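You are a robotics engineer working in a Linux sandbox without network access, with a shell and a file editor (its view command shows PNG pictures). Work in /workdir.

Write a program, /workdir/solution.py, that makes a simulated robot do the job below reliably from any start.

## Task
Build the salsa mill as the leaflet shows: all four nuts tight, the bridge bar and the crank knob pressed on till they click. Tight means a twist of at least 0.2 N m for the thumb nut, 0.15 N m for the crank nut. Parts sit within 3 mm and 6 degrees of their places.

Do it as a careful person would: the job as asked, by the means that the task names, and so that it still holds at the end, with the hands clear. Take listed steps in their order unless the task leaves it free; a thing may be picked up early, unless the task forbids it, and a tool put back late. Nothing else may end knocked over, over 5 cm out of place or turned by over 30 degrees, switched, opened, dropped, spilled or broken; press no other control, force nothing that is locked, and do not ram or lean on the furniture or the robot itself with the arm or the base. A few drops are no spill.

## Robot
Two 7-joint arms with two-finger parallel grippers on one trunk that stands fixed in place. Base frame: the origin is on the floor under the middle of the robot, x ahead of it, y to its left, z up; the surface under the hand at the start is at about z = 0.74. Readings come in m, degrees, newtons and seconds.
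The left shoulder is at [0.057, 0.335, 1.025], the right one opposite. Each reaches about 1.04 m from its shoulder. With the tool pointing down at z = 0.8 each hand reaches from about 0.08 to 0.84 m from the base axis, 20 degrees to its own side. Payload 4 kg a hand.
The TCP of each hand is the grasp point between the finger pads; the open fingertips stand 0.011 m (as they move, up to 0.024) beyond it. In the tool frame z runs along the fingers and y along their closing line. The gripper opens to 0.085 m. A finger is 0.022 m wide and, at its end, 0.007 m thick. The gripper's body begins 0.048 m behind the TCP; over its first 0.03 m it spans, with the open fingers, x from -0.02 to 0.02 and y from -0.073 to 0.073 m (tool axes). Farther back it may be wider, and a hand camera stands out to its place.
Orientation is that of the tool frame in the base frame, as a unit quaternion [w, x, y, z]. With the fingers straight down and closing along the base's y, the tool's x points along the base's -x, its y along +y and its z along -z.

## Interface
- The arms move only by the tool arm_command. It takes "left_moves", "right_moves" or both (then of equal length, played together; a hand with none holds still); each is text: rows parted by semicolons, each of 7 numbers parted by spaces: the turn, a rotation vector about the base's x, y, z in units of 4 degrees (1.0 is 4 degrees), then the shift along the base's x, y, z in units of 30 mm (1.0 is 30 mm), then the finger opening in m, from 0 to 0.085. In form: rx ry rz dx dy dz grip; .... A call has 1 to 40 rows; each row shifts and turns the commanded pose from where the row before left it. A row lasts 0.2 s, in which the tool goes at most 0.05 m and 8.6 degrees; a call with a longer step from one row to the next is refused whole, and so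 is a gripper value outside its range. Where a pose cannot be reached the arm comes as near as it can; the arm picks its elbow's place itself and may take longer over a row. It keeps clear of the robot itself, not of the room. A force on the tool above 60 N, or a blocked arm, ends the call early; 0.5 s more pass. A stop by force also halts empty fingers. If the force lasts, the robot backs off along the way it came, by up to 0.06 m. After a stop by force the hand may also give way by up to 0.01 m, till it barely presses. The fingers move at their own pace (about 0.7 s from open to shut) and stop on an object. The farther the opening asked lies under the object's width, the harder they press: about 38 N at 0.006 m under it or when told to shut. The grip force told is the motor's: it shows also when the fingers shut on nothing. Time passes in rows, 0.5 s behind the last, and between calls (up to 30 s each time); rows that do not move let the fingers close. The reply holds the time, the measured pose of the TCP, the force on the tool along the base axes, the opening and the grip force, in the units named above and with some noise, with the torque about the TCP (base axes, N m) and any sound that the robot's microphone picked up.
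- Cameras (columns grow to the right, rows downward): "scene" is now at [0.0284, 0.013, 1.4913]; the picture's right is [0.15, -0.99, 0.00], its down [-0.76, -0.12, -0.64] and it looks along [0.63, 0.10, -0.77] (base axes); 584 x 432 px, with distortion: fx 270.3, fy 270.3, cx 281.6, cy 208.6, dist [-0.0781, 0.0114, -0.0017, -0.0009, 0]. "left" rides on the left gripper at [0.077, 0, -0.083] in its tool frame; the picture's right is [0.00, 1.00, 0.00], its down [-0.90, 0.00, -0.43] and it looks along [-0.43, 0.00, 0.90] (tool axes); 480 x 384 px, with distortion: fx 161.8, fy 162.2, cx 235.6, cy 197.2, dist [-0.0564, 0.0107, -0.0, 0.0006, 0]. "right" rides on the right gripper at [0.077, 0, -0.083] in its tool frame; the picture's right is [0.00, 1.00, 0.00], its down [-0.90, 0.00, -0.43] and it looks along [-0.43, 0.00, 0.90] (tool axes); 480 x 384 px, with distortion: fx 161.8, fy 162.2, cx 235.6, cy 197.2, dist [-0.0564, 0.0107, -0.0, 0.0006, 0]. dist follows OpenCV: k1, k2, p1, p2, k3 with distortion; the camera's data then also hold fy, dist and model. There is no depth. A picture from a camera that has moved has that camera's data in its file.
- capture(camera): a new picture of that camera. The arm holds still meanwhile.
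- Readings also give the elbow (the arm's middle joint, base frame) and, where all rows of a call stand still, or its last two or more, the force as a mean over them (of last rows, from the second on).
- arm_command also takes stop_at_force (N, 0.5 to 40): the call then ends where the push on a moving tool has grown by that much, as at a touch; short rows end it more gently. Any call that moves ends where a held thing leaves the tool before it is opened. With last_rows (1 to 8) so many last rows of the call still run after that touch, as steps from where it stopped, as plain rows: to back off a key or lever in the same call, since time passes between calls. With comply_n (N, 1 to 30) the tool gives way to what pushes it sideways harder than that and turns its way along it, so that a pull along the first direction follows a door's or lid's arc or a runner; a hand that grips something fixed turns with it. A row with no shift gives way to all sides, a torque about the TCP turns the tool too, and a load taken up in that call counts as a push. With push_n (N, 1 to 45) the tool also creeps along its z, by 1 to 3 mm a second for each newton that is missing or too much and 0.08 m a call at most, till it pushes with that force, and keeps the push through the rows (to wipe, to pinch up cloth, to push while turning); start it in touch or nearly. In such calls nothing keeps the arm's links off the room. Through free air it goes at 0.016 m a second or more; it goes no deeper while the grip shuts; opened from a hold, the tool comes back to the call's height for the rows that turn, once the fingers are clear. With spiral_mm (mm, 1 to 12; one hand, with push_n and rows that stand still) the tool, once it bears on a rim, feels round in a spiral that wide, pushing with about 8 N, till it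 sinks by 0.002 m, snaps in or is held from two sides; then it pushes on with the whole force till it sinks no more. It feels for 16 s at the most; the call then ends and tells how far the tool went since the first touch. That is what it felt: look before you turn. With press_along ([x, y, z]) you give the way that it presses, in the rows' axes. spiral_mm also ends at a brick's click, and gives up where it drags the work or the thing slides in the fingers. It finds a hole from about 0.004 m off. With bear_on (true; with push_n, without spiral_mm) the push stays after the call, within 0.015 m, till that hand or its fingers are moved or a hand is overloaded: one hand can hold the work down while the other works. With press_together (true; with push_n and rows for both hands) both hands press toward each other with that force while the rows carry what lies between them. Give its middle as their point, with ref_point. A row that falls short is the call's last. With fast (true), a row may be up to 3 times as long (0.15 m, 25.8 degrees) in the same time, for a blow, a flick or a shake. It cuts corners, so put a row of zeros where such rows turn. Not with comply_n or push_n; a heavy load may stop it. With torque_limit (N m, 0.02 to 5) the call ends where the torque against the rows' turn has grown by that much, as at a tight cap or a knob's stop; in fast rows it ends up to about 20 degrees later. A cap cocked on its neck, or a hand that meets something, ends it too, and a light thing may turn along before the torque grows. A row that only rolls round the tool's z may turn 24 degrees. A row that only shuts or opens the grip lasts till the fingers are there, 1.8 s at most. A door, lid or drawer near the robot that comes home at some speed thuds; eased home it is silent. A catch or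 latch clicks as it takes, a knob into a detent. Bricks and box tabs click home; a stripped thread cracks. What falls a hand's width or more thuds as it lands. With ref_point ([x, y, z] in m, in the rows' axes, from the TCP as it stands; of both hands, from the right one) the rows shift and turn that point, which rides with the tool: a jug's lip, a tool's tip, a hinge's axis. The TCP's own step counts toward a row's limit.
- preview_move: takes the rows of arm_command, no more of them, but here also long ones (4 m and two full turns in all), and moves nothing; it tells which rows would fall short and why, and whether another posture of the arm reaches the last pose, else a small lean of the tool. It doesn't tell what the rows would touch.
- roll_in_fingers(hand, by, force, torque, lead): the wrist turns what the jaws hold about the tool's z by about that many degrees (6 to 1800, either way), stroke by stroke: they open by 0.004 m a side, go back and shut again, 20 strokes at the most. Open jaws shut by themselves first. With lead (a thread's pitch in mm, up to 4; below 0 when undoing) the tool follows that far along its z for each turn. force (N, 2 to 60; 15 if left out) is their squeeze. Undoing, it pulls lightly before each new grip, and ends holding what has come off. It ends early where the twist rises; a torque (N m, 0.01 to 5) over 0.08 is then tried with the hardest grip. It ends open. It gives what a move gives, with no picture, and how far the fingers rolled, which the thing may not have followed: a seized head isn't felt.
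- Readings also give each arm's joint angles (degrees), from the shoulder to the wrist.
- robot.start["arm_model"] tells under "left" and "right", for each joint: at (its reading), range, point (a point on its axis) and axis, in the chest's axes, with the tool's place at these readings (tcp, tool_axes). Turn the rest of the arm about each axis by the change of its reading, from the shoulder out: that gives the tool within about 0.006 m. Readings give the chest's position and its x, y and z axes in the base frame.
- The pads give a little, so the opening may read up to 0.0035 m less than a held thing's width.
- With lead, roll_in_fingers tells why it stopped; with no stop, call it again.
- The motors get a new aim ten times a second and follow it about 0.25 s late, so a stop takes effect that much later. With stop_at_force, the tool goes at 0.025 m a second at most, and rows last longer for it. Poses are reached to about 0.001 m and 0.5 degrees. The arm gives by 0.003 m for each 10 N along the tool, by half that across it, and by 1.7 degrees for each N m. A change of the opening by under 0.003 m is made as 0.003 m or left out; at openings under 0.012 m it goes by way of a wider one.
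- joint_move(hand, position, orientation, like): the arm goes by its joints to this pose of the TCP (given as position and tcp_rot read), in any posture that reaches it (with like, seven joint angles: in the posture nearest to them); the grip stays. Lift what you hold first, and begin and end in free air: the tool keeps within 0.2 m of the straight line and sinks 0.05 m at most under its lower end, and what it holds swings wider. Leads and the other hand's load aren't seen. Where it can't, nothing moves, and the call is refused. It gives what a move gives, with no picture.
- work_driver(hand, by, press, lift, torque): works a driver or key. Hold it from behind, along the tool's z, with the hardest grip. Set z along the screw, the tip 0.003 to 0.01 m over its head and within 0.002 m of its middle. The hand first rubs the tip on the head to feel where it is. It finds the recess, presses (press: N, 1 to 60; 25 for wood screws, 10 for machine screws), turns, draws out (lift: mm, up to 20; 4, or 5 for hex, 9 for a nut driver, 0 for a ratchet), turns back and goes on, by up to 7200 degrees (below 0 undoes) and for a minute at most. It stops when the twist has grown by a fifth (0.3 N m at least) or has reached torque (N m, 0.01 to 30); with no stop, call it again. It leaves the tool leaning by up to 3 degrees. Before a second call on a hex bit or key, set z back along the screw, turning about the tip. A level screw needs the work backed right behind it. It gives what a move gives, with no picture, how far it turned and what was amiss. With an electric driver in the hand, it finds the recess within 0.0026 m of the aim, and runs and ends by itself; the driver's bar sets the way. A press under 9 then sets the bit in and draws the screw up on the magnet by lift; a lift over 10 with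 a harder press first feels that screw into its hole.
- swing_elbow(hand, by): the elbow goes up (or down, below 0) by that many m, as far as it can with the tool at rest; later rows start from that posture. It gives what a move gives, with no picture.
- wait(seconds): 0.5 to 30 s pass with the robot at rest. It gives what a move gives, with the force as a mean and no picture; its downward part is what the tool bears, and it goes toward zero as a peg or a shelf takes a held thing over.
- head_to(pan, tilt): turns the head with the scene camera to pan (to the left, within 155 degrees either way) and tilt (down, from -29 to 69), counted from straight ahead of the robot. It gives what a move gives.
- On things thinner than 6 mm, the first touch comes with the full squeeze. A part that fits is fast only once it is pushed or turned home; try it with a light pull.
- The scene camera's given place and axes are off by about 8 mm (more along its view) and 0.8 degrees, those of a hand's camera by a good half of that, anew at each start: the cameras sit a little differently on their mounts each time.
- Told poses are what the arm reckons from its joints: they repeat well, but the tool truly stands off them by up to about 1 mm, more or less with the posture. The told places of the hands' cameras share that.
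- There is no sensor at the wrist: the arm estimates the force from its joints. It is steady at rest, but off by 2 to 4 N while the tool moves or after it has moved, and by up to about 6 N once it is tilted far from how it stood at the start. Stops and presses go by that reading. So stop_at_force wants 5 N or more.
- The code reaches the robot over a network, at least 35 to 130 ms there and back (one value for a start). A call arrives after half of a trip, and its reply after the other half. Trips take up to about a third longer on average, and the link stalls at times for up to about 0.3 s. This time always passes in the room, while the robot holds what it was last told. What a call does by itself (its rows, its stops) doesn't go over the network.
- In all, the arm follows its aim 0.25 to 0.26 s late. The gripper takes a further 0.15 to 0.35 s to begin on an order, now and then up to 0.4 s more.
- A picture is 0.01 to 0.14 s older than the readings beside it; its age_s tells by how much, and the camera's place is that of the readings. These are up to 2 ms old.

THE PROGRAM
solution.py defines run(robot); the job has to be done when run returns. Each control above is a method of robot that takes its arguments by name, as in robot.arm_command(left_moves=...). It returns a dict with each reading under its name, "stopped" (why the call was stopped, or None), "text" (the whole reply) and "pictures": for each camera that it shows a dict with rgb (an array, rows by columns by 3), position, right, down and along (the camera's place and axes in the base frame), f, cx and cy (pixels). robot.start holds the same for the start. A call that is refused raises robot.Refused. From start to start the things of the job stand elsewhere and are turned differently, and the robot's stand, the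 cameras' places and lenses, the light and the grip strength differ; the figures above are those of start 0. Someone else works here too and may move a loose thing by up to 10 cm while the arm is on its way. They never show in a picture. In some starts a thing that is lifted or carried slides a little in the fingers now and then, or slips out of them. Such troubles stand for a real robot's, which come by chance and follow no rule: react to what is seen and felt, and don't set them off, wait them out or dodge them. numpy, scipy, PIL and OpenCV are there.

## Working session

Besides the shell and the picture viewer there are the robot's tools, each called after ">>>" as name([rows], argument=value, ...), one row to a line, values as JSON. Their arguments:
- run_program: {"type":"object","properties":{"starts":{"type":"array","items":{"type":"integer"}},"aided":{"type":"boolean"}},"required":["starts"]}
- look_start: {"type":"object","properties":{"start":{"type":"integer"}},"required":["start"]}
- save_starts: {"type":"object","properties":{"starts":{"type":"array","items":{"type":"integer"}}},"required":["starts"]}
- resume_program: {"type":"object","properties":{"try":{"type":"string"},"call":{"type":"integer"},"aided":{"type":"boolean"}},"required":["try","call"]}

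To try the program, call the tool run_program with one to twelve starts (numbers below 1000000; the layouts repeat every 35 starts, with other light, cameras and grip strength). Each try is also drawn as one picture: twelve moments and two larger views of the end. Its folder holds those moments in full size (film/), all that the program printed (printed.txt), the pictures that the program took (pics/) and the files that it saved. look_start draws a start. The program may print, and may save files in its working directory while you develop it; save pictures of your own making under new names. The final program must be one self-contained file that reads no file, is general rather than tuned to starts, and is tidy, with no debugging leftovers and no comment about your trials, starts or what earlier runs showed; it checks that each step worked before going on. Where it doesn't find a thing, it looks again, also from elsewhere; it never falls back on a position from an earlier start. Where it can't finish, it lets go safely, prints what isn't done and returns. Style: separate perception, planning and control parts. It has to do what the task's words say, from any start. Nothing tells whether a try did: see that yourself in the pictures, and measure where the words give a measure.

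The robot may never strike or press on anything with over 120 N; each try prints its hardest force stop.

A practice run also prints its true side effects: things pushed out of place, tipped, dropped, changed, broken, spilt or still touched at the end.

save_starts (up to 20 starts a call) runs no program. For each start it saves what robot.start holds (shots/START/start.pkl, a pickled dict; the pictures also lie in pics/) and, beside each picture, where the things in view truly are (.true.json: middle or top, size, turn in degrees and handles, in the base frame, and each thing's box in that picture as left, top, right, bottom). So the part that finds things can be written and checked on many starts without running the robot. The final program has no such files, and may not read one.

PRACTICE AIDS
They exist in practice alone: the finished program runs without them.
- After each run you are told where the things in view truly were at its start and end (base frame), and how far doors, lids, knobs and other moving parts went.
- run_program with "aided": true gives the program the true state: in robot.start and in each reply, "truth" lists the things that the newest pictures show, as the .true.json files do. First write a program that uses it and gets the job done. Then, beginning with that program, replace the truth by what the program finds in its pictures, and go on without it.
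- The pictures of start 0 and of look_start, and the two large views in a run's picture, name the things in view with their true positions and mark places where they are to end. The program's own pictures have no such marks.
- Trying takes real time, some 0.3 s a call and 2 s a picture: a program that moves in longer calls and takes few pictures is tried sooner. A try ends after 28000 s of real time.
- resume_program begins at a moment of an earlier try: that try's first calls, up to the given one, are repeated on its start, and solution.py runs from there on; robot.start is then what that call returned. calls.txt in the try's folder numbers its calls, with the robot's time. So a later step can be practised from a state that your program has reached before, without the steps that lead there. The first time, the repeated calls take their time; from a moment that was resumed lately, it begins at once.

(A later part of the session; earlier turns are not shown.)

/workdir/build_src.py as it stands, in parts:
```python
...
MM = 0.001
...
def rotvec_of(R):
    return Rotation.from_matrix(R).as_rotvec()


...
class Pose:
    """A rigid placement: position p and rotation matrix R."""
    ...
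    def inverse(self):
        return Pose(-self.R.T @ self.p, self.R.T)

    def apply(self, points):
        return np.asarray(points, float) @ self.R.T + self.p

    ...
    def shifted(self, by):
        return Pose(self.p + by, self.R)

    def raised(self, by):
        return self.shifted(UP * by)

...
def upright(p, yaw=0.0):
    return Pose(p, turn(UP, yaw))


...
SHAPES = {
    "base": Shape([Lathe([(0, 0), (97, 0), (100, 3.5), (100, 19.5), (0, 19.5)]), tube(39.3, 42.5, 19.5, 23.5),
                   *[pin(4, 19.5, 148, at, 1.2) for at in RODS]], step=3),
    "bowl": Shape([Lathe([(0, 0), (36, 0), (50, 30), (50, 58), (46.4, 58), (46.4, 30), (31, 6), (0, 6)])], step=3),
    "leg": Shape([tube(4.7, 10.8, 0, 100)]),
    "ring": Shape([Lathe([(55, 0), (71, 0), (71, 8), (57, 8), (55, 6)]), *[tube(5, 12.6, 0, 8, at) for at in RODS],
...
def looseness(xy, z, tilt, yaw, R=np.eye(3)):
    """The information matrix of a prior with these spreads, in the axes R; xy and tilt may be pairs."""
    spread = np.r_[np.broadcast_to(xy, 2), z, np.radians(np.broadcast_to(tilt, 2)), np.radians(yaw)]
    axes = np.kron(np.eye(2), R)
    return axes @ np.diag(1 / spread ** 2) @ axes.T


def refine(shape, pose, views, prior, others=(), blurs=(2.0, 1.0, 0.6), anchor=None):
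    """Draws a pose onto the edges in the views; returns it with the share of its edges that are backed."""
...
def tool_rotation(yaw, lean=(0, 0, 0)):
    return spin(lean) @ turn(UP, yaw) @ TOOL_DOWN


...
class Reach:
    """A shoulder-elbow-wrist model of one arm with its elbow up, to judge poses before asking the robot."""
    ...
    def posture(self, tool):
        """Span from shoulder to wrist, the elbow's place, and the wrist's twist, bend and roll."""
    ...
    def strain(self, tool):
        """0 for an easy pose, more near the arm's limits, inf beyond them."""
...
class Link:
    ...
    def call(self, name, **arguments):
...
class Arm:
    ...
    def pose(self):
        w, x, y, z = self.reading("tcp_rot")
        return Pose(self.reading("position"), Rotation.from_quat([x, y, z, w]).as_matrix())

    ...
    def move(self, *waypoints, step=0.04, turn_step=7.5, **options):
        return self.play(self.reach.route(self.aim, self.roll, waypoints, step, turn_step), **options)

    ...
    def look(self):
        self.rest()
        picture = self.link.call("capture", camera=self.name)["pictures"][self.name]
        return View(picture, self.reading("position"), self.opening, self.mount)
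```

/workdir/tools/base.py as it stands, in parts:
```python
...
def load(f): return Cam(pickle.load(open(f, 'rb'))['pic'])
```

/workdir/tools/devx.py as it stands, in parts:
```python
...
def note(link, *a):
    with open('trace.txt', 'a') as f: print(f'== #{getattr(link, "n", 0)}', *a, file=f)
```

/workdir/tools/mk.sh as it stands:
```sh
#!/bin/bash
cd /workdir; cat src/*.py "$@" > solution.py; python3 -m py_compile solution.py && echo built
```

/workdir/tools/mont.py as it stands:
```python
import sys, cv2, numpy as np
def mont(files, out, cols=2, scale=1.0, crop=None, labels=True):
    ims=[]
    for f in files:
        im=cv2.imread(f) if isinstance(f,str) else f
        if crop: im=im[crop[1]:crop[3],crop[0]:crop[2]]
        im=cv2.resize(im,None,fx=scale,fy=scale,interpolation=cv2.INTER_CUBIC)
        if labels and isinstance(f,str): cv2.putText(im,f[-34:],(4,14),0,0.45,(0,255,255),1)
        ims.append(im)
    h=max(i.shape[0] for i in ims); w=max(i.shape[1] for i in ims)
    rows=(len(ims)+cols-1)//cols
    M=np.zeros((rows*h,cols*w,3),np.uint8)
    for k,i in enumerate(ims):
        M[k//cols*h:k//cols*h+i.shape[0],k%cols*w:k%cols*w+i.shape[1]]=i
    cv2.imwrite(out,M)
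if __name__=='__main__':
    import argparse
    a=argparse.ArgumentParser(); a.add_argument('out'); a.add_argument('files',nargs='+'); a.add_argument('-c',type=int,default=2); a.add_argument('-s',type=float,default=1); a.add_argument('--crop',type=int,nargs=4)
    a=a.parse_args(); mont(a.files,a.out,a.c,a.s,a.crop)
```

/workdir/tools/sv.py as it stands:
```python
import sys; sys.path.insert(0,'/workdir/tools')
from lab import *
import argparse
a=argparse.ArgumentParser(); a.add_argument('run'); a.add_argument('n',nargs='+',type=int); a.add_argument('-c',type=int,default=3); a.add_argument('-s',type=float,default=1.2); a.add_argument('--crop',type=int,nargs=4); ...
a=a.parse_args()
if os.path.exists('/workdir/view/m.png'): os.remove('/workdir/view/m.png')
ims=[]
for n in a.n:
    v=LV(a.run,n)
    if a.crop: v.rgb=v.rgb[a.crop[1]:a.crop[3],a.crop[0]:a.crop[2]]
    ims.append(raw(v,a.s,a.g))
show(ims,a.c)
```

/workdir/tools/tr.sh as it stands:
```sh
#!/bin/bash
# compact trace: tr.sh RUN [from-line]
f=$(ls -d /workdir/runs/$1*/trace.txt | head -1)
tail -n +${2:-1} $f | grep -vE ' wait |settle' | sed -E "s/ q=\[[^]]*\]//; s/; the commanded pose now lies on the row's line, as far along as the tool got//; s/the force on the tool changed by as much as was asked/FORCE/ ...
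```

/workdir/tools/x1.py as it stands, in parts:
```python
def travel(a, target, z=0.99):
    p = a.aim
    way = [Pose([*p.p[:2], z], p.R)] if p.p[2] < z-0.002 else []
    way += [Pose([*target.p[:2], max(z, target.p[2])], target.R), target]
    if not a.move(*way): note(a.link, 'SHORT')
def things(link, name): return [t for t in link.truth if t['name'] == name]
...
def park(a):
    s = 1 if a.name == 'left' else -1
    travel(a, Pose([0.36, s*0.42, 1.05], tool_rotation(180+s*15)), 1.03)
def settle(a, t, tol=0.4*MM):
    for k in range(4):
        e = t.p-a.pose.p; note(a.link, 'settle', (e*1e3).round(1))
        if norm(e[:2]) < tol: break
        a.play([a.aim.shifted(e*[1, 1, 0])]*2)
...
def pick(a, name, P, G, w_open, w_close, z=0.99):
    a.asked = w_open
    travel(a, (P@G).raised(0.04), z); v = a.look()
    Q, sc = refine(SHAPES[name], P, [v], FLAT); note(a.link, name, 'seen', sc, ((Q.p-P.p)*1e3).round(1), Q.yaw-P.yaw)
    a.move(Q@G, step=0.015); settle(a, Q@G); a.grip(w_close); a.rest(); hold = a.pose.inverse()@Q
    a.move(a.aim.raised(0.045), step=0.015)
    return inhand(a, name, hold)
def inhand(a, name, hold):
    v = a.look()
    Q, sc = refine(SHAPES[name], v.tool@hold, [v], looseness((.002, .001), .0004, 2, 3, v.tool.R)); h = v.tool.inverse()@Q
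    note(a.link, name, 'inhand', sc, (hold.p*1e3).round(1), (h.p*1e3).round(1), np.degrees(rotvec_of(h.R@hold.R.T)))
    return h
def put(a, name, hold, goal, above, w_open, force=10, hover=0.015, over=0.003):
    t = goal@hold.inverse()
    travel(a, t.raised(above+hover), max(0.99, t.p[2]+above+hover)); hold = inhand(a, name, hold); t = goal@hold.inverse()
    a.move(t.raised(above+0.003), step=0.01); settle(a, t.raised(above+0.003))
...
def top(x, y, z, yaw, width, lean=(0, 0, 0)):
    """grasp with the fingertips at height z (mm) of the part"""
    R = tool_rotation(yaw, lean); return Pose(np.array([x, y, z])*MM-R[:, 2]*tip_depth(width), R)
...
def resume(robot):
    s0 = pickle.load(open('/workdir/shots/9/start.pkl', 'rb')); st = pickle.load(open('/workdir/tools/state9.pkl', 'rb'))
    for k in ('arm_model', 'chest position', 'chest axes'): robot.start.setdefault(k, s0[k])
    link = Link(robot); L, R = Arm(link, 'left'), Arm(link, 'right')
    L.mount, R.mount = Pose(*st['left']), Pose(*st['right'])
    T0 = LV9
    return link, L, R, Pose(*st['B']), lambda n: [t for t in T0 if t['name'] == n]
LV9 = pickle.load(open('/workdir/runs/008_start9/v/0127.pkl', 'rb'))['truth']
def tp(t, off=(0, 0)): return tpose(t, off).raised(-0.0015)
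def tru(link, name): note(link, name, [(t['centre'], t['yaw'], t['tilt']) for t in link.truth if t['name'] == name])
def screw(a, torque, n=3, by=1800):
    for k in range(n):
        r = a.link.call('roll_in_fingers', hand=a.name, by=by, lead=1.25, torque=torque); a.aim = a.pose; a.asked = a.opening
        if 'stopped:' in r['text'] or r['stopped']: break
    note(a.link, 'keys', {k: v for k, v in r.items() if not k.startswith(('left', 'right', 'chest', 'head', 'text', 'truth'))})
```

View /workdir/view/m.png

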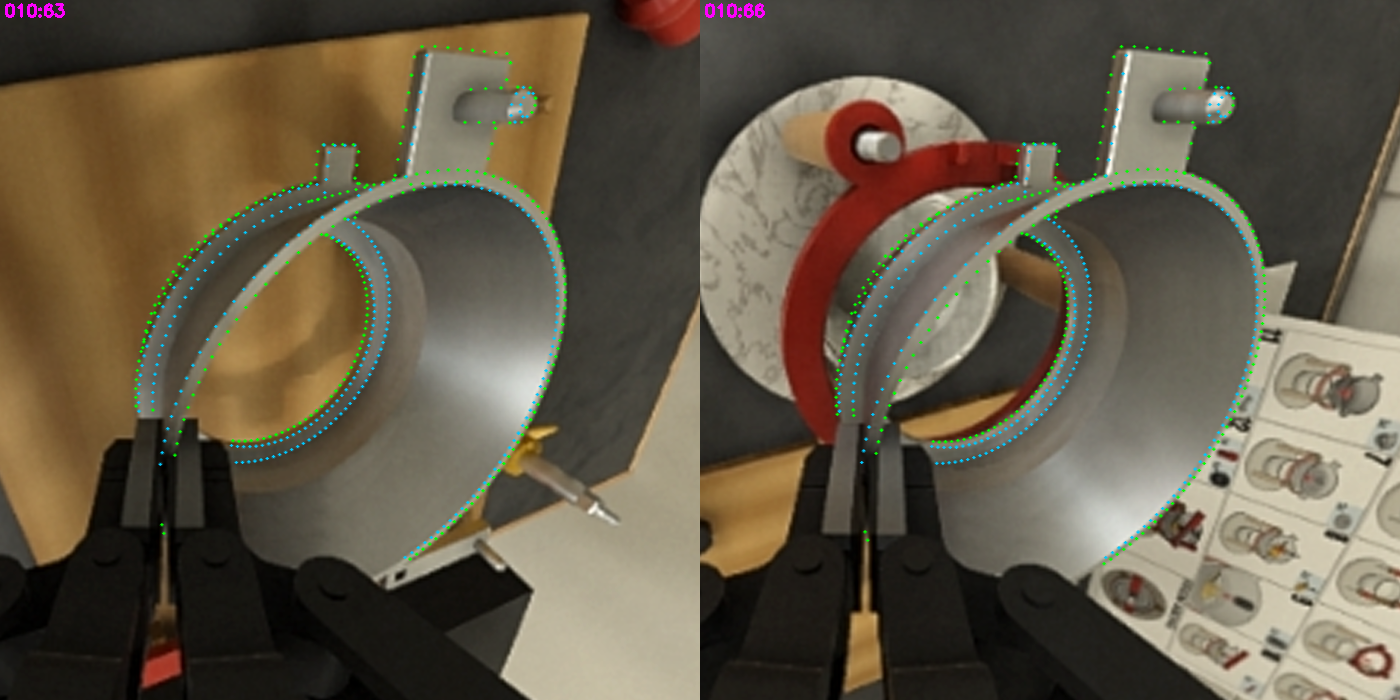

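```bash
cd /workdir && tail -n 3 runs/010_start9/calls.txt; cat > exp.py <<'EOF'
def run(robot):
    link, L, R, B, get = resume(robot)
    R.move(Pose([*R.aim.p[:2], 1.0], R.aim.R)); R.look(); tru(link, 'hopper'); tru(link, 'carrier ring')
    H = B.shifted(np.array([0.001, 0, 0]))
    def now(name):
        link.call('capture', camera='scene'); t = things(link, name); return (t or get(name))[0]
    P = upright(tp(now('sieve disc')).p, 0)
    hold = pick(R, 'sieve', P, top(0, 0, 8, 200, 0.0154), 0.04, 0.005)
    put(R, 'sieve', hold, upright(H.apply([0, 0, .112])), 0.06, 0.03); R.look(); tru(link, 'sieve disc')
    P = tp(now('paddle rotor'))
    hold = pick(R, 'rotor', P, top(0, 0, 48, 270, 0.0124), 0.04, 0.002)
    put(R, 'rotor', hold, H@upright([0, 0, .115]), 0.06, 0.03); R.look(); tru(link, 'paddle rotor')
    P = upright(tp(now('coil spring')).p, 0)
    hold = pick(R, 'spring', P, top(0, 0, 6, 200, 0.0196), 0.04, 0.012)
    put(R, 'spring', hold, upright(H.apply([0, 0, .145])), 0.057, 0.03); R.look(); tru(link, 'coil spring')
    P = tp(now('bridge bar'))
    hold = pick(R, 'bar', P, top(0, 0, -5, 0, 0.026), 0.045, 0.0)
    put(R, 'bar', hold, H@upright([0, 0, .168], 180), 0.034, 0.04, force=15); R.look(); tru(link, 'bridge bar')
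EOF
tools/mk.sh tools/devx.py tools/x1.py exp.py; python3 - <<'EOF'
import sys; sys.path.insert(0,'/workdir/tools')
from lab import *
exec(open('/workdir/tools/x1.py').read())
s0 = pickle.load(open('/workdir/shots/9/start.pkl', 'rb'))
rc=Reach(s0["arm_model"]['right'], Pose(s0["chest position"], np.array(s0["chest axes"]).T))
B=upright([.5446,.0885,.7385],-95.2)
for name,z in (('paddle rotor',48),('bridge bar',-5),('crank arm',-3)):
  P=tp([t for t in LV9 if t['name']==name][0])
  for gy in (0,180):
    for a in (0,90,180,270):
        G = top(0,0,z,a,0.02); T=(B@upright([0,0,.18],gy))@G
        s=rc.strain(P@G),rc.strain(T)
        if np.isfinite(s).all(): print(name,gy,a,np.round(s,2),round(rc.posture(P@G)[4]),round(rc.posture(T)[4]))
EOF
```

```text
239 502.6 s arm_command
240 503.6 s wait
241 503.7 s capture
built
paddle rotor 0 0 [0.   0.04] -71 -44
paddle rotor 0 180 [0.   0.25] 109 136
paddle rotor 0 270 [0.   0.04] 19 46
paddle rotor 180 0 [0.   0.25] -71 136
paddle rotor 180 180 [0.   0.04] 109 -44
paddle rotor 180 270 [0.   0.16] 19 -134
bridge bar 0 0 [0.17 0.  ] -55 -44
bridge bar 0 90 [0.79 0.12] -145 -134
bridge bar 0 180 [0.17 0.21] 125 136
bridge bar 0 270 [0.17 0.  ] 35 46
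bridge bar 180 0 [0.17 0.21] -55 136
bridge bar 180 90 [0.79 0.  ] -145 46
bridge bar 180 180 [0.17 0.  ] 125 -44
bridge bar 180 270 [0.17 0.12] 35 -134
crank arm 0 0 [0.79 0.  ] -80 -44
crank arm 0 180 [0.79 0.21] 100 136
crank arm 0 270 [0.79 0.  ] 10 46
crank arm 180 0 [0.79 0.21] -80 136
crank arm 180 180 [0.79 0.  ] 100 -44
crank arm 180 270 [0.79 0.12] 10 -134
```

```bash
cd /workdir && sed -i 's/upright(\[0, 0, .168\], 180)/upright([0, 0, .168], 0)/' exp.py && tools/mk.sh tools/devx.py tools/x1.py exp.py
```

```text
built
```

>>> resume_program(try="010_start9", call=239, aided=true)

```text
start 9: the program ran to its end; ended at 639 s after 96 calls; force stops 0; side effects: none; picture: runs/011_start9/film.png
truly, at the start (base frame, m): mill base middle [0.545, 0.089, 0.814], turned -95.0 degrees; catch bowl middle [0.392, 0.282, 0.781], turned -61.0 degrees; mill leg middle [0.657, 0.273, 0.802], turned -88.0 degrees; mill leg middle [0.597, 0.271, 0.802], turned -88.0 degrees; mill leg middle [0.537, 0.269, 0.802], turned -88.0 degrees; carrier ring middle [0.582, 0.446, 0.772], turned -88.0 degrees; hopper middle [0.563, -0.163, 0.789], turned 171.0 degrees; sieve disc middle [0.338, 0.06, 0.753], turned 173.0 degrees; paddle rotor middle [0.431, -0.328, 0.795], turned -108.0 degrees; coil spring middle [0.69, -0.301, 0.751], turned -122.0 degrees; crank arm middle [0.35, -0.284, 0.78], turned -90.0 degrees; thumb nut middle [0.336, 0.604, 0.748], turned 21.0 degrees; thumb nut middle [0.436, 0.584, 0.748], turned 92.0 degrees; thumb nut middle [0.409, 0.524, 0.76], turned -118.0 degrees; bridge bar middle [0.35, -0.13, 0.768], turned -90.0 degrees; crank nut middle [0.401, -0.075, 0.76], turned -91.0 degrees
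truly, at the end (base frame, m): mill base middle [0.545, 0.089, 0.814], turned -95.0 degrees; catch bowl middle [0.544, 0.088, 0.789], turned -61.0 degrees; mill leg middle [0.499, 0.023, 0.81], turned -88.0 degrees; mill leg middle [0.511, 0.162, 0.81], turned -88.0 degrees; mill leg middle [0.625, 0.081, 0.81], turned -89.0 degrees; carrier ring middle [0.555, 0.088, 0.868], turned -95.0 degrees; hopper middle [0.563, -0.163, 0.789], turned 171.0 degrees; sieve disc middle [0.555, 0.087, 0.831], turned 172.0 degrees; paddle rotor middle [0.512, 0.09, 0.858], turned -94.0 degrees; coil spring middle [0.681, 0.109, 0.749], turned -34.0 degrees; crank arm middle [0.35, -0.284, 0.78], turned -90.0 degrees; thumb nut middle [0.624, 0.081, 0.884], turned -118.0 degrees; thumb nut middle [0.488, 0.572, 0.748], turned 89.0 degrees; thumb nut middle [0.409, 0.524, 0.76], turned -118.0 degrees; bridge bar middle [0.545, 0.089, 0.88], turned -95.0 degrees; crank nut middle [0.401, -0.075, 0.76], turned -91.0 degrees
```

```bash
cd /workdir && tools/tr.sh 011 1 260 | grep -vE '^#[0-9]+ t=[0-9]+ [lr] p=.*[0-9] $'; ls runs/011_start9/v | tr '\n' ' '
```

```text
== #3 hopper [([0.563, -0.163, 0.789], 171.0, 0)]
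== #3 carrier ring [([0.556, 0.087, 0.868], -96.0, 0)]
== #7 sieve seen 0.7743143588913135 [ 0.3 -0.2  0.9] 0.00310372802092039
== #15 sieve inhand 0.7212970592574963 [-0.3 -0.4 33.4] [-0.2  0.1 32.7] [-0.0544 -0.4416 -0.0067]
== #18 sieve inhand 0.7007131930062893 [-0.2  0.1 32.7] [ 0.1  0.1 32.5] [ 0.0258 -0.0733 -0.0009]
#24 t=553 r {'stop_at_force': 10} p=[0.546  0.089  0.8805] F=[-0.2, 0.3, -1.3] T=[-0.01, 0.05, 0.01] w=0.0161 gf=29.7 
== #24 sieve seated? [ 0.9 -0.4 -2.3]
== #28 sieve disc [([0.555, 0.087, 0.831], 172.0, 0)]
== #32 rotor seen 0.7414457880652273 [-0.9  0.   0.2] 0.9248475236551172
== #39 rotor inhand 0.18711668982546037 [ 0.1 -0.1 72.7] [-0.5  0.2 72.7] [ 0.1499  0.5582 -0.7163]
== #42 rotor inhand 0.23934971175043362 [-0.5  0.2 72.7] [-1.3 -0.6 72.7] [0.1964 1.2546 1.6789]
#44 t=578 r {'stop_at_force': 10} p=[0.5494 0.0901 0.9441] F=[-0.8, 0.4, 0.4] T=[-0.17, -0.01, 0.02] w=0.0055 gf=30.8 ["stopped in row 13: FORCE"]
== #44 rotor seated? [-0.2  1.  18.2]
== #48 paddle rotor [([0.512, 0.09, 0.858], -94.0, 61)]
== #52 spring seen 0.7851823322223813 [-0.9 -0.3 -0.2] 0.0003317867916999241
== #62 spring inhand 0.5301461052644436 [ 0.3 -0.3 29.6] [-0.5  0.1 29.8] [-1.2846 -1.3567 -0.0153]
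== #65 spring inhand 0.49328241897434993 [-0.5  0.1 29.8] [-1.  -0.2 29.8] [-0.4288 -1.8928  0.0364]
#71 t=610 r {'stop_at_force': 10} p=[0.5446 0.0881 0.9092] F=[0.0, 0.6, 0.2] T=[0.06, 0.0, 0.09] w=0.0196 gf=26.0 
== #71 spring seated? [-0.8  0.1 -3.9]
== #75 coil spring [([0.681, 0.109, 0.749], -34.0, 90)]
== #79 bar seen 0.7873524256804787 [ 0.1 -0.5  0.3] -0.008385909528399793
== #86 bar inhand 0.7395405928545484 [ 0.3 -0.1 18.8] [ 0.4  0.1 18.6] [ 0.1854 -0.4634  0.2722]
== #89 bar inhand 0.7608151513382152 [ 0.4  0.1 18.6] [ 1.   0.2 18. ] [-0.7847  0.156  -0.1237]
#92 t=635 r {'stop_at_force': 15} p=[0.5455 0.0887 0.9216] F=[-0.6, 0.4, -1.2] T=[-0.05, -0.17, 0.0] w=0.026 gf=32.7 
== #92 bar seated? [-0.   0.4 -2.7]
== #96 bridge bar [([0.545, 0.089, 0.88], -95.0, 0)]
0003.pkl 0004.pkl 0007.pkl 0015.pkl 0018.pkl 0028.pkl 0029.pkl 0032.pkl 0039.pkl 0042.pkl 0048.pkl 0049.pkl 0052.pkl 0062.pkl 0065.pkl 0075.pkl 0076.pkl 0079.pkl 0086.pkl 0089.pkl 0096.pkl 
```

```bash
cd /workdir && sed -n '/^#33/,/^#39/p' runs/011_start9/trace.txt | cut -c1-200; python3 tools/sv.py 011 15 32 39 62 86 89 -s 2 --crop 100 60 380 320
```

```text
#33 t=563 r arm_  p=[ 0.4292 -0.3282  0.823 ] F=[-0.5, 1.2, -0.4] T=[-0.1, -0.1, -0.06] w=0.04 gf=0.1 q=[24, 31, 33, 119, -27, 38, 10] 
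== #33 settle [ 0.9  0.1 -0. ]
#34 t=564 r arm_  p=[ 0.4303 -0.3278  0.8234] F=[-0.6, 1.2, -0.8] T=[-0.13, -0.11, -0.06] w=0.04 gf=0.0 q=[24, 31, 33, 119, -27, 38, 10] 
== #34 settle [-0.2 -0.3 -0.4]
#35 t=565 r arm_  p=[ 0.4304 -0.3278  0.8234] F=[-0.7, 1.3, -0.8] T=[-0.12, -0.12, -0.05] w=0.0128 gf=32.8 q=[24, 31, 33, 119, -27, 38, 10] 
#36 t=566 r wait {'seconds': 0.5} p=[ 0.4304 -0.3278  0.8234] F=[-0.7, 1.3, -0.8] T=[-0.11, -0.12, -0.08] w=0.0128 gf=32.7 q=[24, 31, 33, 119, -27, 38, 10] 
#37 t=568 r arm_  p=[ 0.4303 -0.3277  0.8688] F=[-0.7, 0.3, -1.3] T=[-0.02, 0.13, 0.05] w=0.0055 gf=31.2 q=[29, 26, 38, 117, -22, 45, 6] 
#38 t=569 r wait {'seconds': 0.5} p=[ 0.4302 -0.3277  0.8686] F=[-0.7, 0.4, -1.3] T=[-0.02, 0.14, 0.04] w=0.0055 gf=30.9 q=[29, 26, 38, 117, -22, 45, 6] 
== #39 rotor inhand 0.18711668982546037 [ 0.1 -0.1 72.7] [-0.5  0.2 72.7] [ 0.1499  0.5582 -0.7163]
#40 t=573 r arm_  p=[0.547  0.0903 1.0008] F=[-0.1, 0.8, -1.2] T=[-0.24, 0.09, -0.08] w=0.0055 gf=30.5 q=[48, 54, 30, 31, -24, 99, -39] 
#41 t=574 r wait {'seconds': 0.5} p=[0.5472 0.09   1.001 ] F=[-0.1, 0.8, -1.0] T=[-0.24, 0.09, -0.09] w=0.0055 gf=31.0 q=[48, 54, 30, 32, -24, 99, -39] 
== #42 rotor inhand 0.23934971175043362 [-0.5  0.2 72.7] [-1.3 -0.6 72.7] [0.1964 1.2546 1.6789]
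#43 t=575 r arm_  p=[0.5496 0.0891 0.9893] F=[-0.4, -0.1, -0.8] T=[0.01, 0.09, 0.14] w=0.0055 gf=31.2 q=[47, 55, 29, 30, -24, 100, -37] 
== #43 settle [ 0.   0.  -0.4]
#44 t=578 r arm_ {'stop_at_force': 10} p=[0.5494 0.0901 0.9441] F=[-0.8, 0.4, 0.4] T=[-0.17, -0.01, 0.02] w=0.0055 gf=30.8 q=[49, 56, 30, 39, -25, 92, -35] ["stopped in row 13 (right hand): the force 
== #44 rotor seated? [-0.2  1.  18.2]
#45 t=580 r arm_  p=[0.5495 0.0892 0.9441] F=[-1.1, 0.6, 0.3] T=[0.0, -0.06, 0.07] w=0.0299 gf=0.1 q=[49, 56, 30, 39, -25, 92, -35] 
#46 t=581 r arm_  p=[0.5496 0.0892 0.9937] F=[-0.6, 0.3, -1.7] T=[-0.04, -0.13, -0.01] w=0.0299 gf=0.1 q=[47, 56, 30, 29, -25, 100, -37] 
#47 t=582 r wait {'seconds': 0.5} p=[0.5495 0.0891 0.9942] F=[-0.8, 0.4, -1.9] T=[0.01, -0.15, 0.02] w=0.0299 gf=0.1 q=[47, 56, 30, 29, -25, 101, -37] 
== #48 paddle rotor [([0.512, 0.09, 0.858], -94.0, 61)]
#50 t=586 r arm_  p=[ 0.6904 -0.3025  0.8087] F=[0.0, 0.7, -0.4] T=[-0.1, 0.1, 0.06] w=0.04 gf=0.1 q=[13, 58, 24, 61, -22, 66, 30] 
#51 t=587 r wait {'seconds': 0.5} p=[ 0.6901 -0.3022  0.8083] F=[0.2, 1.1, -0.8] T=[-0.19, 0.16, -0.02] w=0.04 gf=0.1 q=[13, 58, 24, 61, -22, 66, 30] 
== #52 spring seen 0.7851823322223813 [-0.9 -0.3 -0.2] 0.0003317867916999241
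#53 t=588 r arm_  p=[ 0.6891 -0.3028  0.768 ] F=[0.9, 0.9, 0.3] T=[-0.21, 0.18, 0.05] w=0.04 gf=0.0 q=[12, 60, 23, 62, -23, 62, 31] 
== #53 settle [0.  1.5 0.5]
#54 t=589 r arm_  p=[ 0.6888 -0.3017  0.7681] F=[0.4, 0.7, 0.3] T=[-0.21, 0.06, 0.01] w=0.04 gf=0.1 q=[12, 60, 23, 62, -23, 61, 31] 
== #54 settle [0.3 0.4 0.4]
#55 t=590 r arm_  p=[ 0.6897 -0.3004  0.768 ] F=[-0.1, 0.7, 0.1] T=[-0.04, 0.08, -0.12] w=0.04 gf=0.1 q=[12, 60, 23, 62, -23, 62, 30] 
== #55 settle [-0.6 -0.9  0.5]
#56 t=591 r arm_  p=[ 0.6889 -0.3017  0.7678] F=[-0.6, 0.9, -1.0] T=[-0.06, 0.04, -0.08] w=0.04 gf=0.1 q=[13, 60, 24, 63, -24, 62, 31] 
== #56 settle [0.2 0.4 0.7]
#57 t=592 r arm_  p=[ 0.689  -0.3017  0.768 ] F=[-0.7, 0.9, -1.0] T=[-0.04, 0.02, -0.08] w=0.04 gf=0.1 q=[13, 60, 24, 63, -24, 62, 31] 
#58 t=594 r arm_  p=[ 0.689  -0.3017  0.7679] F=[-0.7, 0.8, -1.0] T=[-0.04, 0.02, -0.09] w=0.0196 gf=25.8 q=[13, 60, 24, 63, -24, 62, 31] 
#59 t=595 r wait {'seconds': 0.5} p=[ 0.689  -0.3017  0.7679] F=[-0.7, 0.9, -1.0] T=[-0.04, 0.0, -0.09] w=0.0196 gf=26.0 q=[13, 60, 24, 63, -24, 62, 31] 
#60 t=596 r arm_  p=[ 0.6889 -0.3019  0.8132] F=[-0.8, 0.2, -0.1] T=[-0.15, 0.01, -0.13] w=0.0196 gf=26.0 q=[13, 57, 25, 61, -22, 66, 30] 
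#61 t=597 r wait {'seconds': 0.5} p=[ 0.6888 -0.3017  0.8125] F=[-0.8, 0.2, -0.1] T=[-0.15, -0.01, -0.12] w=0.0196 gf=25.2 q=[13, 57, 25, 61, -22, 66, 30] 
== #62 spring inhand 0.5301461052644436 [ 0.3 -0.3 29.6] [-0.5  0.1 29.8] [-1.2846 -1.3567 -0.0153]
#63 t=601 r arm_  p=[0.5462 0.0876 0.9835] F=[-0.7, 0.4, 0.4] T=[-0.01, -0.08, 0.08] w=0.0196 gf=25.4 q=[48, 50, 25, 42, -20, 89, -12] 
#64 t=602 r wait {'seconds': 0.5} p=[0.5463 0.0874 0.984 ] F=[-0.7, 0.3, 0.3] T=[0.04, -0.06, 0.07] w=0.0196 gf=26.2 q=[48, 50, 25, 42, -20, 89, -12] 
== #65 spring inhand 0.49328241897434993 [-0.5  0.1 29.8] [-1.  -0.2 29.8] [-0.4288 -1.8928  0.0364]
#66 t=604 r arm_  p=[0.5457 0.0868 0.9733] F=[-0.6, 0.1, 0.2] T=[-0.13, -0.08, -0.06] w=0.0196 gf=25.8 q=[50, 48, 25, 49, -20, 83, -11] 
== #66 settle [-0.3  1.2 -0.2]
#67 t=604 r arm_  p=[0.5456 0.0876 0.9725] F=[-0.8, 0.5, -0.1] T=[-0.18, -0.09, -0.02] w=0.0196 gf=26.1 q=[50, 48, 25, 48, -20, 83, -11] 
== #67 settle [-0.2  0.4  0.6]
#68 t=605 r arm_  p=[0.5456 0.0876 0.9726] F=[-0.8, 0.5, -0.1] T=[-0.17, -0.1, -0.05] w=0.0196 gf=26.3 q=[50, 48, 25, 48, -20, 83, -11] 
== #68 settle [-0.2  0.4  0.5]
#69 t=606 r arm_  p=[0.5456 0.0886 0.9724] F=[-0.4, 0.5, -0.1] T=[-0.19, -0.02, 0.02] w=0.0196 gf=26.1 q=[50, 48, 25, 48, -20, 83, -11] 
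== #69 settle [-0.2 -0.6  0.7]
#70 t=607 r arm_  p=[0.545  0.0881 0.9723] F=[-0.5, 0.9, -0.1] T=[-0.16, 0.0, -0.07] w=0.0196 gf=26.3 q=[50, 48, 25, 49, -20, 83, -11] 
#71 t=610 r arm_ {'stop_at_force': 10} p=[0.5446 0.0881 0.9092] F=[0.0, 0.6, 0.2] T=[0.06, 0.0, 0.09] w=0.0196 gf=26.0 q=[51, 50, 25, 56, -21, 74, -9] 
== #71 spring seated? [-0.8  0.1 -3.9]
#72 t=612 r arm_  p=[0.5446 0.0881 0.9094] F=[0.0, 0.6, 0.4] T=[0.06, 0.03, 0.1] w=0.0297 gf=0.0 q=[51, 50, 25, 56, -21, 74, -9] 
#73 t=613 r arm_  p=[0.5448 0.0874 0.96  ] F=[-0.2, 0.0, -0.2] T=[-0.01, 0.19, 0.02] w=0.0297 gf=0.1 q=[50, 48, 26, 51, -20, 81, -11] 
#74 t=614 r wait {'seconds': 0.5} p=[0.5445 0.0877 0.9596] F=[-0.5, 0.0, -0.1] T=[-0.02, 0.15, 0.02] w=0.0297 gf=0.0 q=[50, 48, 26, 50, -20, 81, -11] 
== #75 coil spring [([0.681, 0.109, 0.749], -34.0, 90)]
#77 t=618 r arm_  p=[ 0.3513 -0.1314  0.8211] F=[-1.1, 0.1, 0.1] T=[0.0, 0.0, 0.01] w=0.0449 gf=0.0 q=[43, 27, 12, 122, -10, 32, 66] 
#78 t=619 r wait {'seconds': 0.5} p=[ 0.3513 -0.1313  0.8215] F=[-1.0, 0.2, 0.0] T=[0.02, 0.01, -0.01] w=0.0449 gf=0.0 q=[43, 27, 12, 122, -10, 32, 66] 
== #79 bar seen 0.7873524256804787 [ 0.1 -0.5  0.3] -0.008385909528399793
#80 t=620 r arm_  p=[ 0.3507 -0.1313  0.7817] F=[-1.3, 0.4, -1.1] T=[0.0, -0.14, 0.02] w=0.0449 gf=0.0 q=[42, 33, 10, 124, -12, 25, 67] 
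== #80 settle [-0.6  0.8 -0. ]
#81 t=621 r arm_  p=[ 0.3504 -0.1305  0.7817] F=[-1.3, 0.2, -1.2] T=[-0.07, -0.08, 0.09] w=0.0449 gf=0.2 q=[42, 33, 10, 124, -12, 25, 67] 
== #81 settle [-0.3  0.  -0. ]
#82 t=623 r arm_  p=[ 0.3503 -0.1306  0.7816] F=[-1.2, 0.1, -1.3] T=[-0.02, -0.04, 0.11] w=0.026 gf=33.3 q=[42, 33, 10, 124, -12, 25, 67] 
#83 t=624 r wait {'seconds': 0.5} p=[ 0.3502 -0.1306  0.7816] F=[-1.5, -0.1, -0.9] T=[0.03, -0.04, 0.11] w=0.026 gf=32.8 q=[42, 33, 10, 124, -12, 25, 67] 
#84 t=625 r arm_  p=[ 0.3503 -0.1312  0.8267] F=[-0.9, 0.5, -1.1] T=[-0.07, -0.14, 0.13] w=0.026 gf=32.7 q=[44, 26, 12, 122, -9, 33, 65] 
#85 t=626 r wait {'seconds': 0.5} p=[ 0.3503 -0.1313  0.8262] F=[-1.0, 0.4, -0.8] T=[-0.04, -0.14, 0.13] w=0.026 gf=33.2 q=[44, 26, 12, 122, -9, 33, 65] 
== #86 bar inhand 0.7395405928545484 [ 0.3 -0.1 18.8] [ 0.4  0.1 18.6] [ 0.1854 -0.4634  0.2722]
#87 t=630 r arm_  p=[0.5462 0.0876 0.974 ] F=[-0.5, 0.3, -2.7] T=[-0.07, -0.07, 0.11] w=0.026 gf=32.7 q=[45, 51, 15, 40, -12, 90, 49] 
#88 t=631 r wait {'seconds': 0.5} p=[0.5461 0.0874 0.974 ] F=[-0.6, 0.3, -2.5] T=[-0.06, -0.1, 0.11] w=0.026 gf=32.9 q=[45, 51, 15, 40, -12, 90, 49] 
== #89 bar inhand 0.7608151513382152 [ 0.4  0.1 18.6] [ 1.   0.2 18. ] [-0.7847  0.156  -0.1237]
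#90 t=632 r arm_  p=[0.5463 0.0869 0.961 ] F=[-0.1, 0.3, -2.5] T=[-0.03, 0.12, 0.07] w=0.026 gf=32.5 q=[45, 52, 15, 41, -12, 88, 49] 
== #90 settle [-0.8  1.4  0.3]
#91 t=633 r arm_  p=[0.5454 0.0882 0.9618] F=[-0.6, -0.1, -2.1] T=[0.09, -0.02, 0.04] w=0.026 gf=32.4 q=[45, 52, 15, 41, -12, 88, 49] 
== #91 settle [ 0.1  0.1 -0.5]
#92 t=635 r arm_ {'stop_at_force': 15} p=[0.5455 0.0887 0.9216] F=[-0.6, 0.4, -1.2] T=[-0.05, -0.17, 0.0] w=0.026 gf=32.7 q=[46, 53, 14, 47, -12, 82, 50] 
== #92 bar seated? [-0.   0.4 -2.7]
#93 t=637 r arm_  p=[0.5456 0.0887 0.9217] F=[-0.7, 0.4, -0.2] T=[-0.04, -0.16, 0.01] w=0.04 gf=0.0 q=[46, 53, 14, 47, -12, 82, 50] 
#94 t=638 r arm_  p=[0.5454 0.0881 0.9716] F=[0.2, 0.8, -0.5] T=[0.02, 0.07, 0.1] w=0.04 gf=0.0 q=[45, 52, 14, 40, -11, 90, 49] 
#95 t=639 r wait {'seconds': 0.5} p=[0.5454 0.0882 0.9716] F=[0.2, 0.9, 0.2] T=[0.0, 0.08, 0.11] w=0.04 gf=0.0 q=[45, 52, 14, 40, -11, 90, 49] 
== #96 bridge bar [([0.545, 0.089, 0.88], -95.0, 0)]
```

View /workdir/view/m.png

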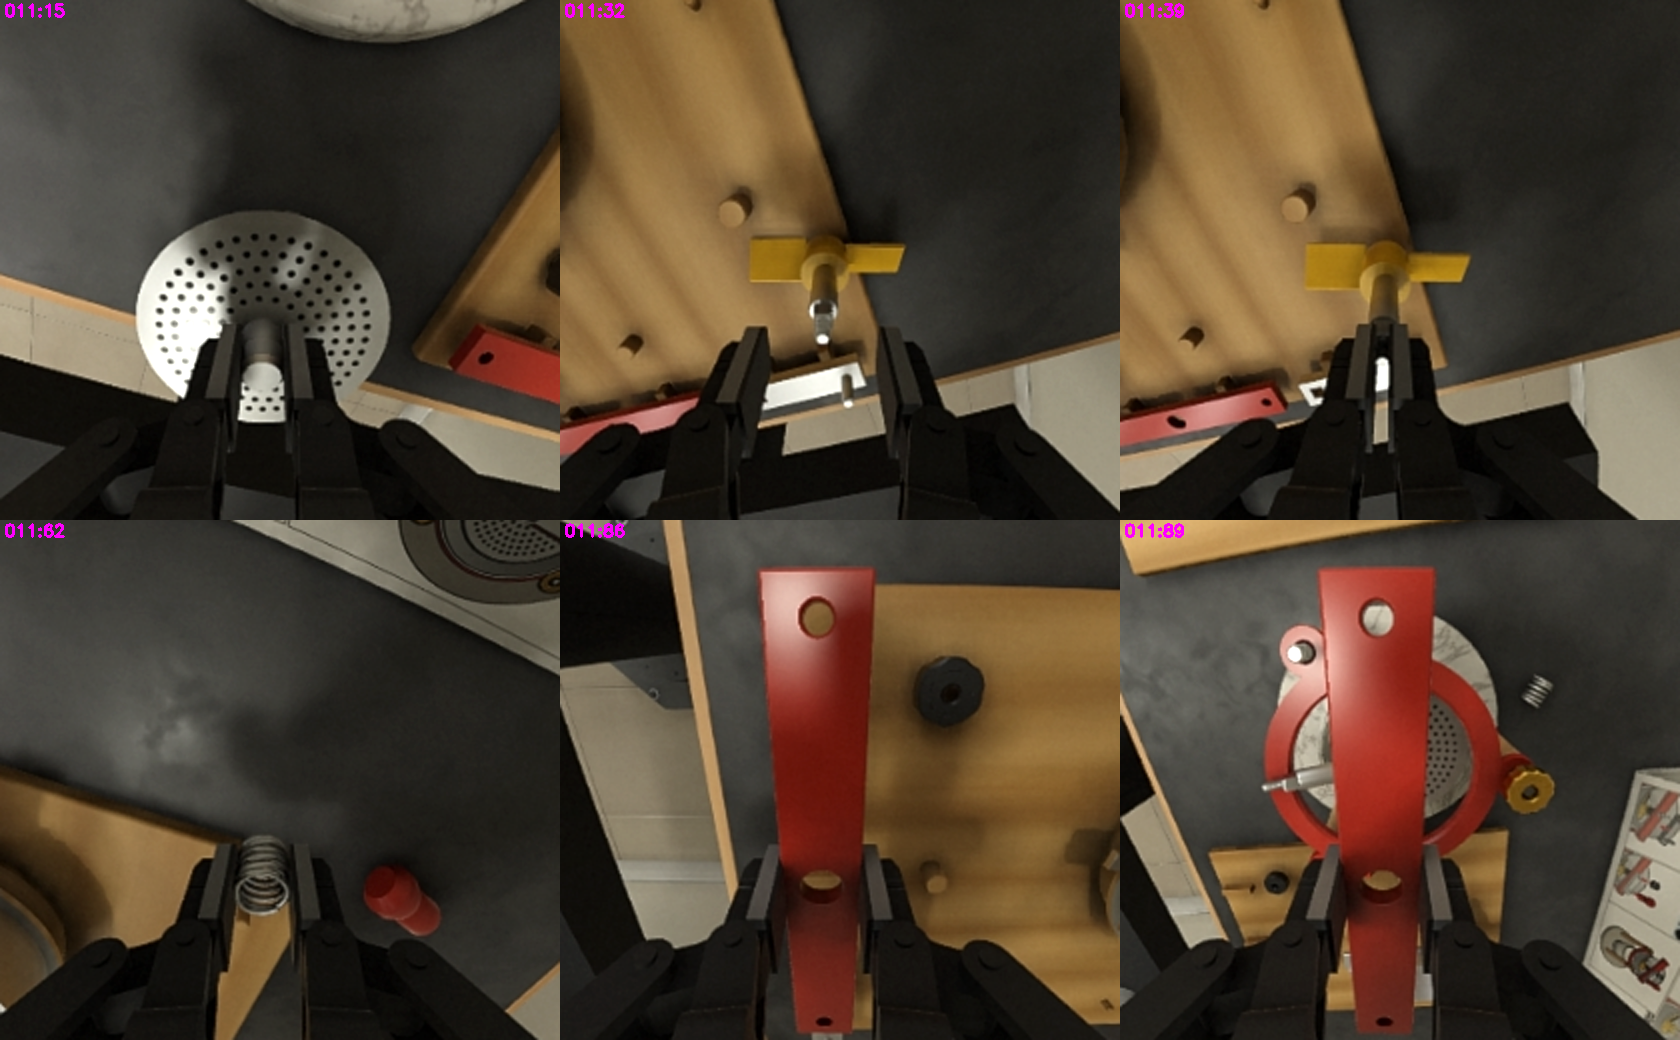

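```bash
cd /workdir && python3 - <<'EOF'
s=open('tools/x1.py').read()
a=s.index('def inhand'); b=s.index('def put')
s=s[:a]+'''def inhand(a, name, hold):
    v = a.look(); fits = []
    for dz in (0, 3, 7, 12, 18, 25):
        Q, sc = refine(SHAPES[name], v.tool@hold.raised(dz*MM), [v], looseness((.002, .001), .002, 3, 3, v.tool.R), blurs=(2.5, 1.5, 1, .6)); fits.append((sc-dz*.003, dz, Q))
    sc, _, Q = max(fits); h = v.tool.inverse()@Q
    note(a.link, name, 'inhand', round(sc, 2), (hold.p*1e3).round(1), (h.p*1e3).round(1), np.degrees(rotvec_of(h.R@hold.R.T)).round(1))
    return h
'''+s[b:]
s=s.replace("    for k in range(4):\n        e = t.p","    for k in range(3):\n        e = t.p").replace("tol=0.4*MM","tol=0.6*MM")
open('tools/x1.py','w').write(s)
EOF
cat > exp.py <<'EOF'
def run(robot):
    link, L, R, B, get = resume(robot); link.truth = robot.start['truth']
    travel(L, Pose([0.36, 0.42, 1.05], tool_rotation(30)), 1.03); park(L)
    H = tp(get('hopper')[0]); travel(R, Pose([*H.p[:2], .88], tool_rotation(81))); v1 = R.look(); travel(R, Pose([*H.p[:2], .88], tool_rotation(200)), 0.88); v2 = R.look()
    H, sc = refine(SHAPES['hopper'], H, [v1, v2], looseness(.004, .002, .2, 3)); note(link, 'H', sc, H.p, H.yaw); H = H.raised(-.108)
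    def now(name):
        link.call('capture', camera='scene'); t = things(link, name); return (t or get(name))[0]
    P = upright(tp(now('sieve disc')).p, 0)
    hold = pick(R, 'sieve', P, top(0, 0, 6, 200, 0.0154), 0.04, 0.005)
    put(R, 'sieve', hold, upright(H.apply([0, 0, .112])), 0.06, 0.03); R.look(); tru(link, 'sieve disc')
    P = tp(now('paddle rotor'))
    hold = pick(R, 'rotor', P, top(0, 0, 36, 270, 0.0124), 0.04, 0.002)
    put(R, 'rotor', hold, H@upright([0, 0, .115], 0), 0.06, 0.03); R.look(); tru(link, 'paddle rotor')
    P = upright(tp(now('coil spring')).p, 0)
    hold = pick(R, 'spring', P, top(0, 0, 6, 200, 0.0196), 0.04, 0.012)
    put(R, 'spring', hold, upright(H.apply([0, 0, .145])), 0.057, 0.03); R.look(); tru(link, 'coil spring')
    P = tp(now('bridge bar'))
    hold = pick(R, 'bar', P, top(0, 0, -5, 0, 0.026), 0.045, 0.0)
    put(R, 'bar', hold, H@upright([0, 0, .168], 0), 0.034, 0.04, force=15); R.look(); tru(link, 'bridge bar')
    R.asked = 0
    for x in (30, -30):
        t = H@top(x, 0, 176, 90, 0.0)
        travel(R, t.raised(0.006), 0.9); R.move(R.aim.raised(-0.02), step=0.003, stop_at_force=35); note(link, 'press', (R.pose.p-t.p)*1e3); R.move(R.aim.raised(0.04)); R.look(); tru(link, 'bridge bar')
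    P = tp(now('crank arm'), (-0.032, 0))
    hold = pick(R, 'crank', P, top(14, 0, -3, 180, 0.022), 0.04, 0.0)
    put(R, 'crank', hold, H@upright([0, 0, .181], 0), 0.021, 0.036, force=12); R.look(); tru(link, 'crank arm')
    P = upright(tp(now('crank nut')).p, 0)
    hold = pick(R, 'crank nut', P, top(0, 0, 5, 200, 0.027), 0.045, 0.012)
    put(R, 'crank nut', hold, upright(H.apply([0, 0, .189])), 0.013, None, force=10); R.look(); tru(link, 'crank nut')
    for k in range(3):
        screw(R, 0.25, 1, 360); R.look(); tru(link, 'crank nut'); tru(link, 'crank arm')
EOF
tools/mk.sh tools/devx.py tools/x1.py exp.py
```

```text
built
```

>>> run_program(starts=[9], aided=true)

```text
start 9: the program ran to its end; ended at 295 s after 158 calls; force stops 0; side effects: none; picture: runs/012_start9/film.png
truly, at the start (base frame, m): mill base middle [0.545, 0.089, 0.814], turned -95.0 degrees; catch bowl middle [0.392, 0.282, 0.781], turned -61.0 degrees; mill leg middle [0.657, 0.273, 0.802], turned -88.0 degrees; mill leg middle [0.597, 0.271, 0.802], turned -88.0 degrees; mill leg middle [0.537, 0.269, 0.802], turned -88.0 degrees; carrier ring middle [0.582, 0.446, 0.772], turned -88.0 degrees; hopper middle [0.563, -0.163, 0.789], turned 171.0 degrees; sieve disc middle [0.338, 0.06, 0.753], turned 173.0 degrees; paddle rotor middle [0.431, -0.328, 0.795], turned -108.0 degrees; coil spring middle [0.69, -0.301, 0.751], turned -122.0 degrees; crank arm middle [0.35, -0.284, 0.78], turned -90.0 degrees; thumb nut middle [0.336, 0.604, 0.748], turned 21.0 degrees; thumb nut middle [0.436, 0.584, 0.748], turned 92.0 degrees; thumb nut middle [0.409, 0.524, 0.76], turned -118.0 degrees; bridge bar middle [0.35, -0.13, 0.768], turned -90.0 degrees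; crank nut middle [0.401, -0.075, 0.76], turned -91.0 degrees
truly, at the end (base frame, m): mill base middle [0.545, 0.089, 0.814], turned -95.0 degrees; catch bowl middle [0.392, 0.282, 0.781], turned -61.0 degrees; mill leg middle [0.657, 0.273, 0.802], turned -88.0 degrees; mill leg middle [0.597, 0.271, 0.802], turned -88.0 degrees; mill leg middle [0.537, 0.269, 0.802], turned -88.0 degrees; carrier ring middle [0.582, 0.446, 0.772], turned -88.0 degrees; hopper middle [0.562, -0.162, 0.789], turned 167.0 degrees; sieve disc middle [0.563, -0.162, 0.769], turned 166.0 degrees; paddle rotor middle [0.563, -0.162, 0.802], turned 26.0 degrees; coil spring middle [0.563, -0.162, 0.8], turned 77.0 degrees; crank arm middle [0.593, -0.147, 0.837], turned 26.0 degrees; thumb nut middle [0.336, 0.604, 0.748], turned 21.0 degrees; thumb nut middle [0.436, 0.584, 0.748], turned 92.0 degrees; thumb nut middle [0.409, 0.524, 0.76], turned -118.0 degrees; bridge bar middle [0.562, -0.162, 0.816], turned 167.0 degrees; crank nut middle [0.563, -0.162, 0.847], turned -87.0 degrees
```

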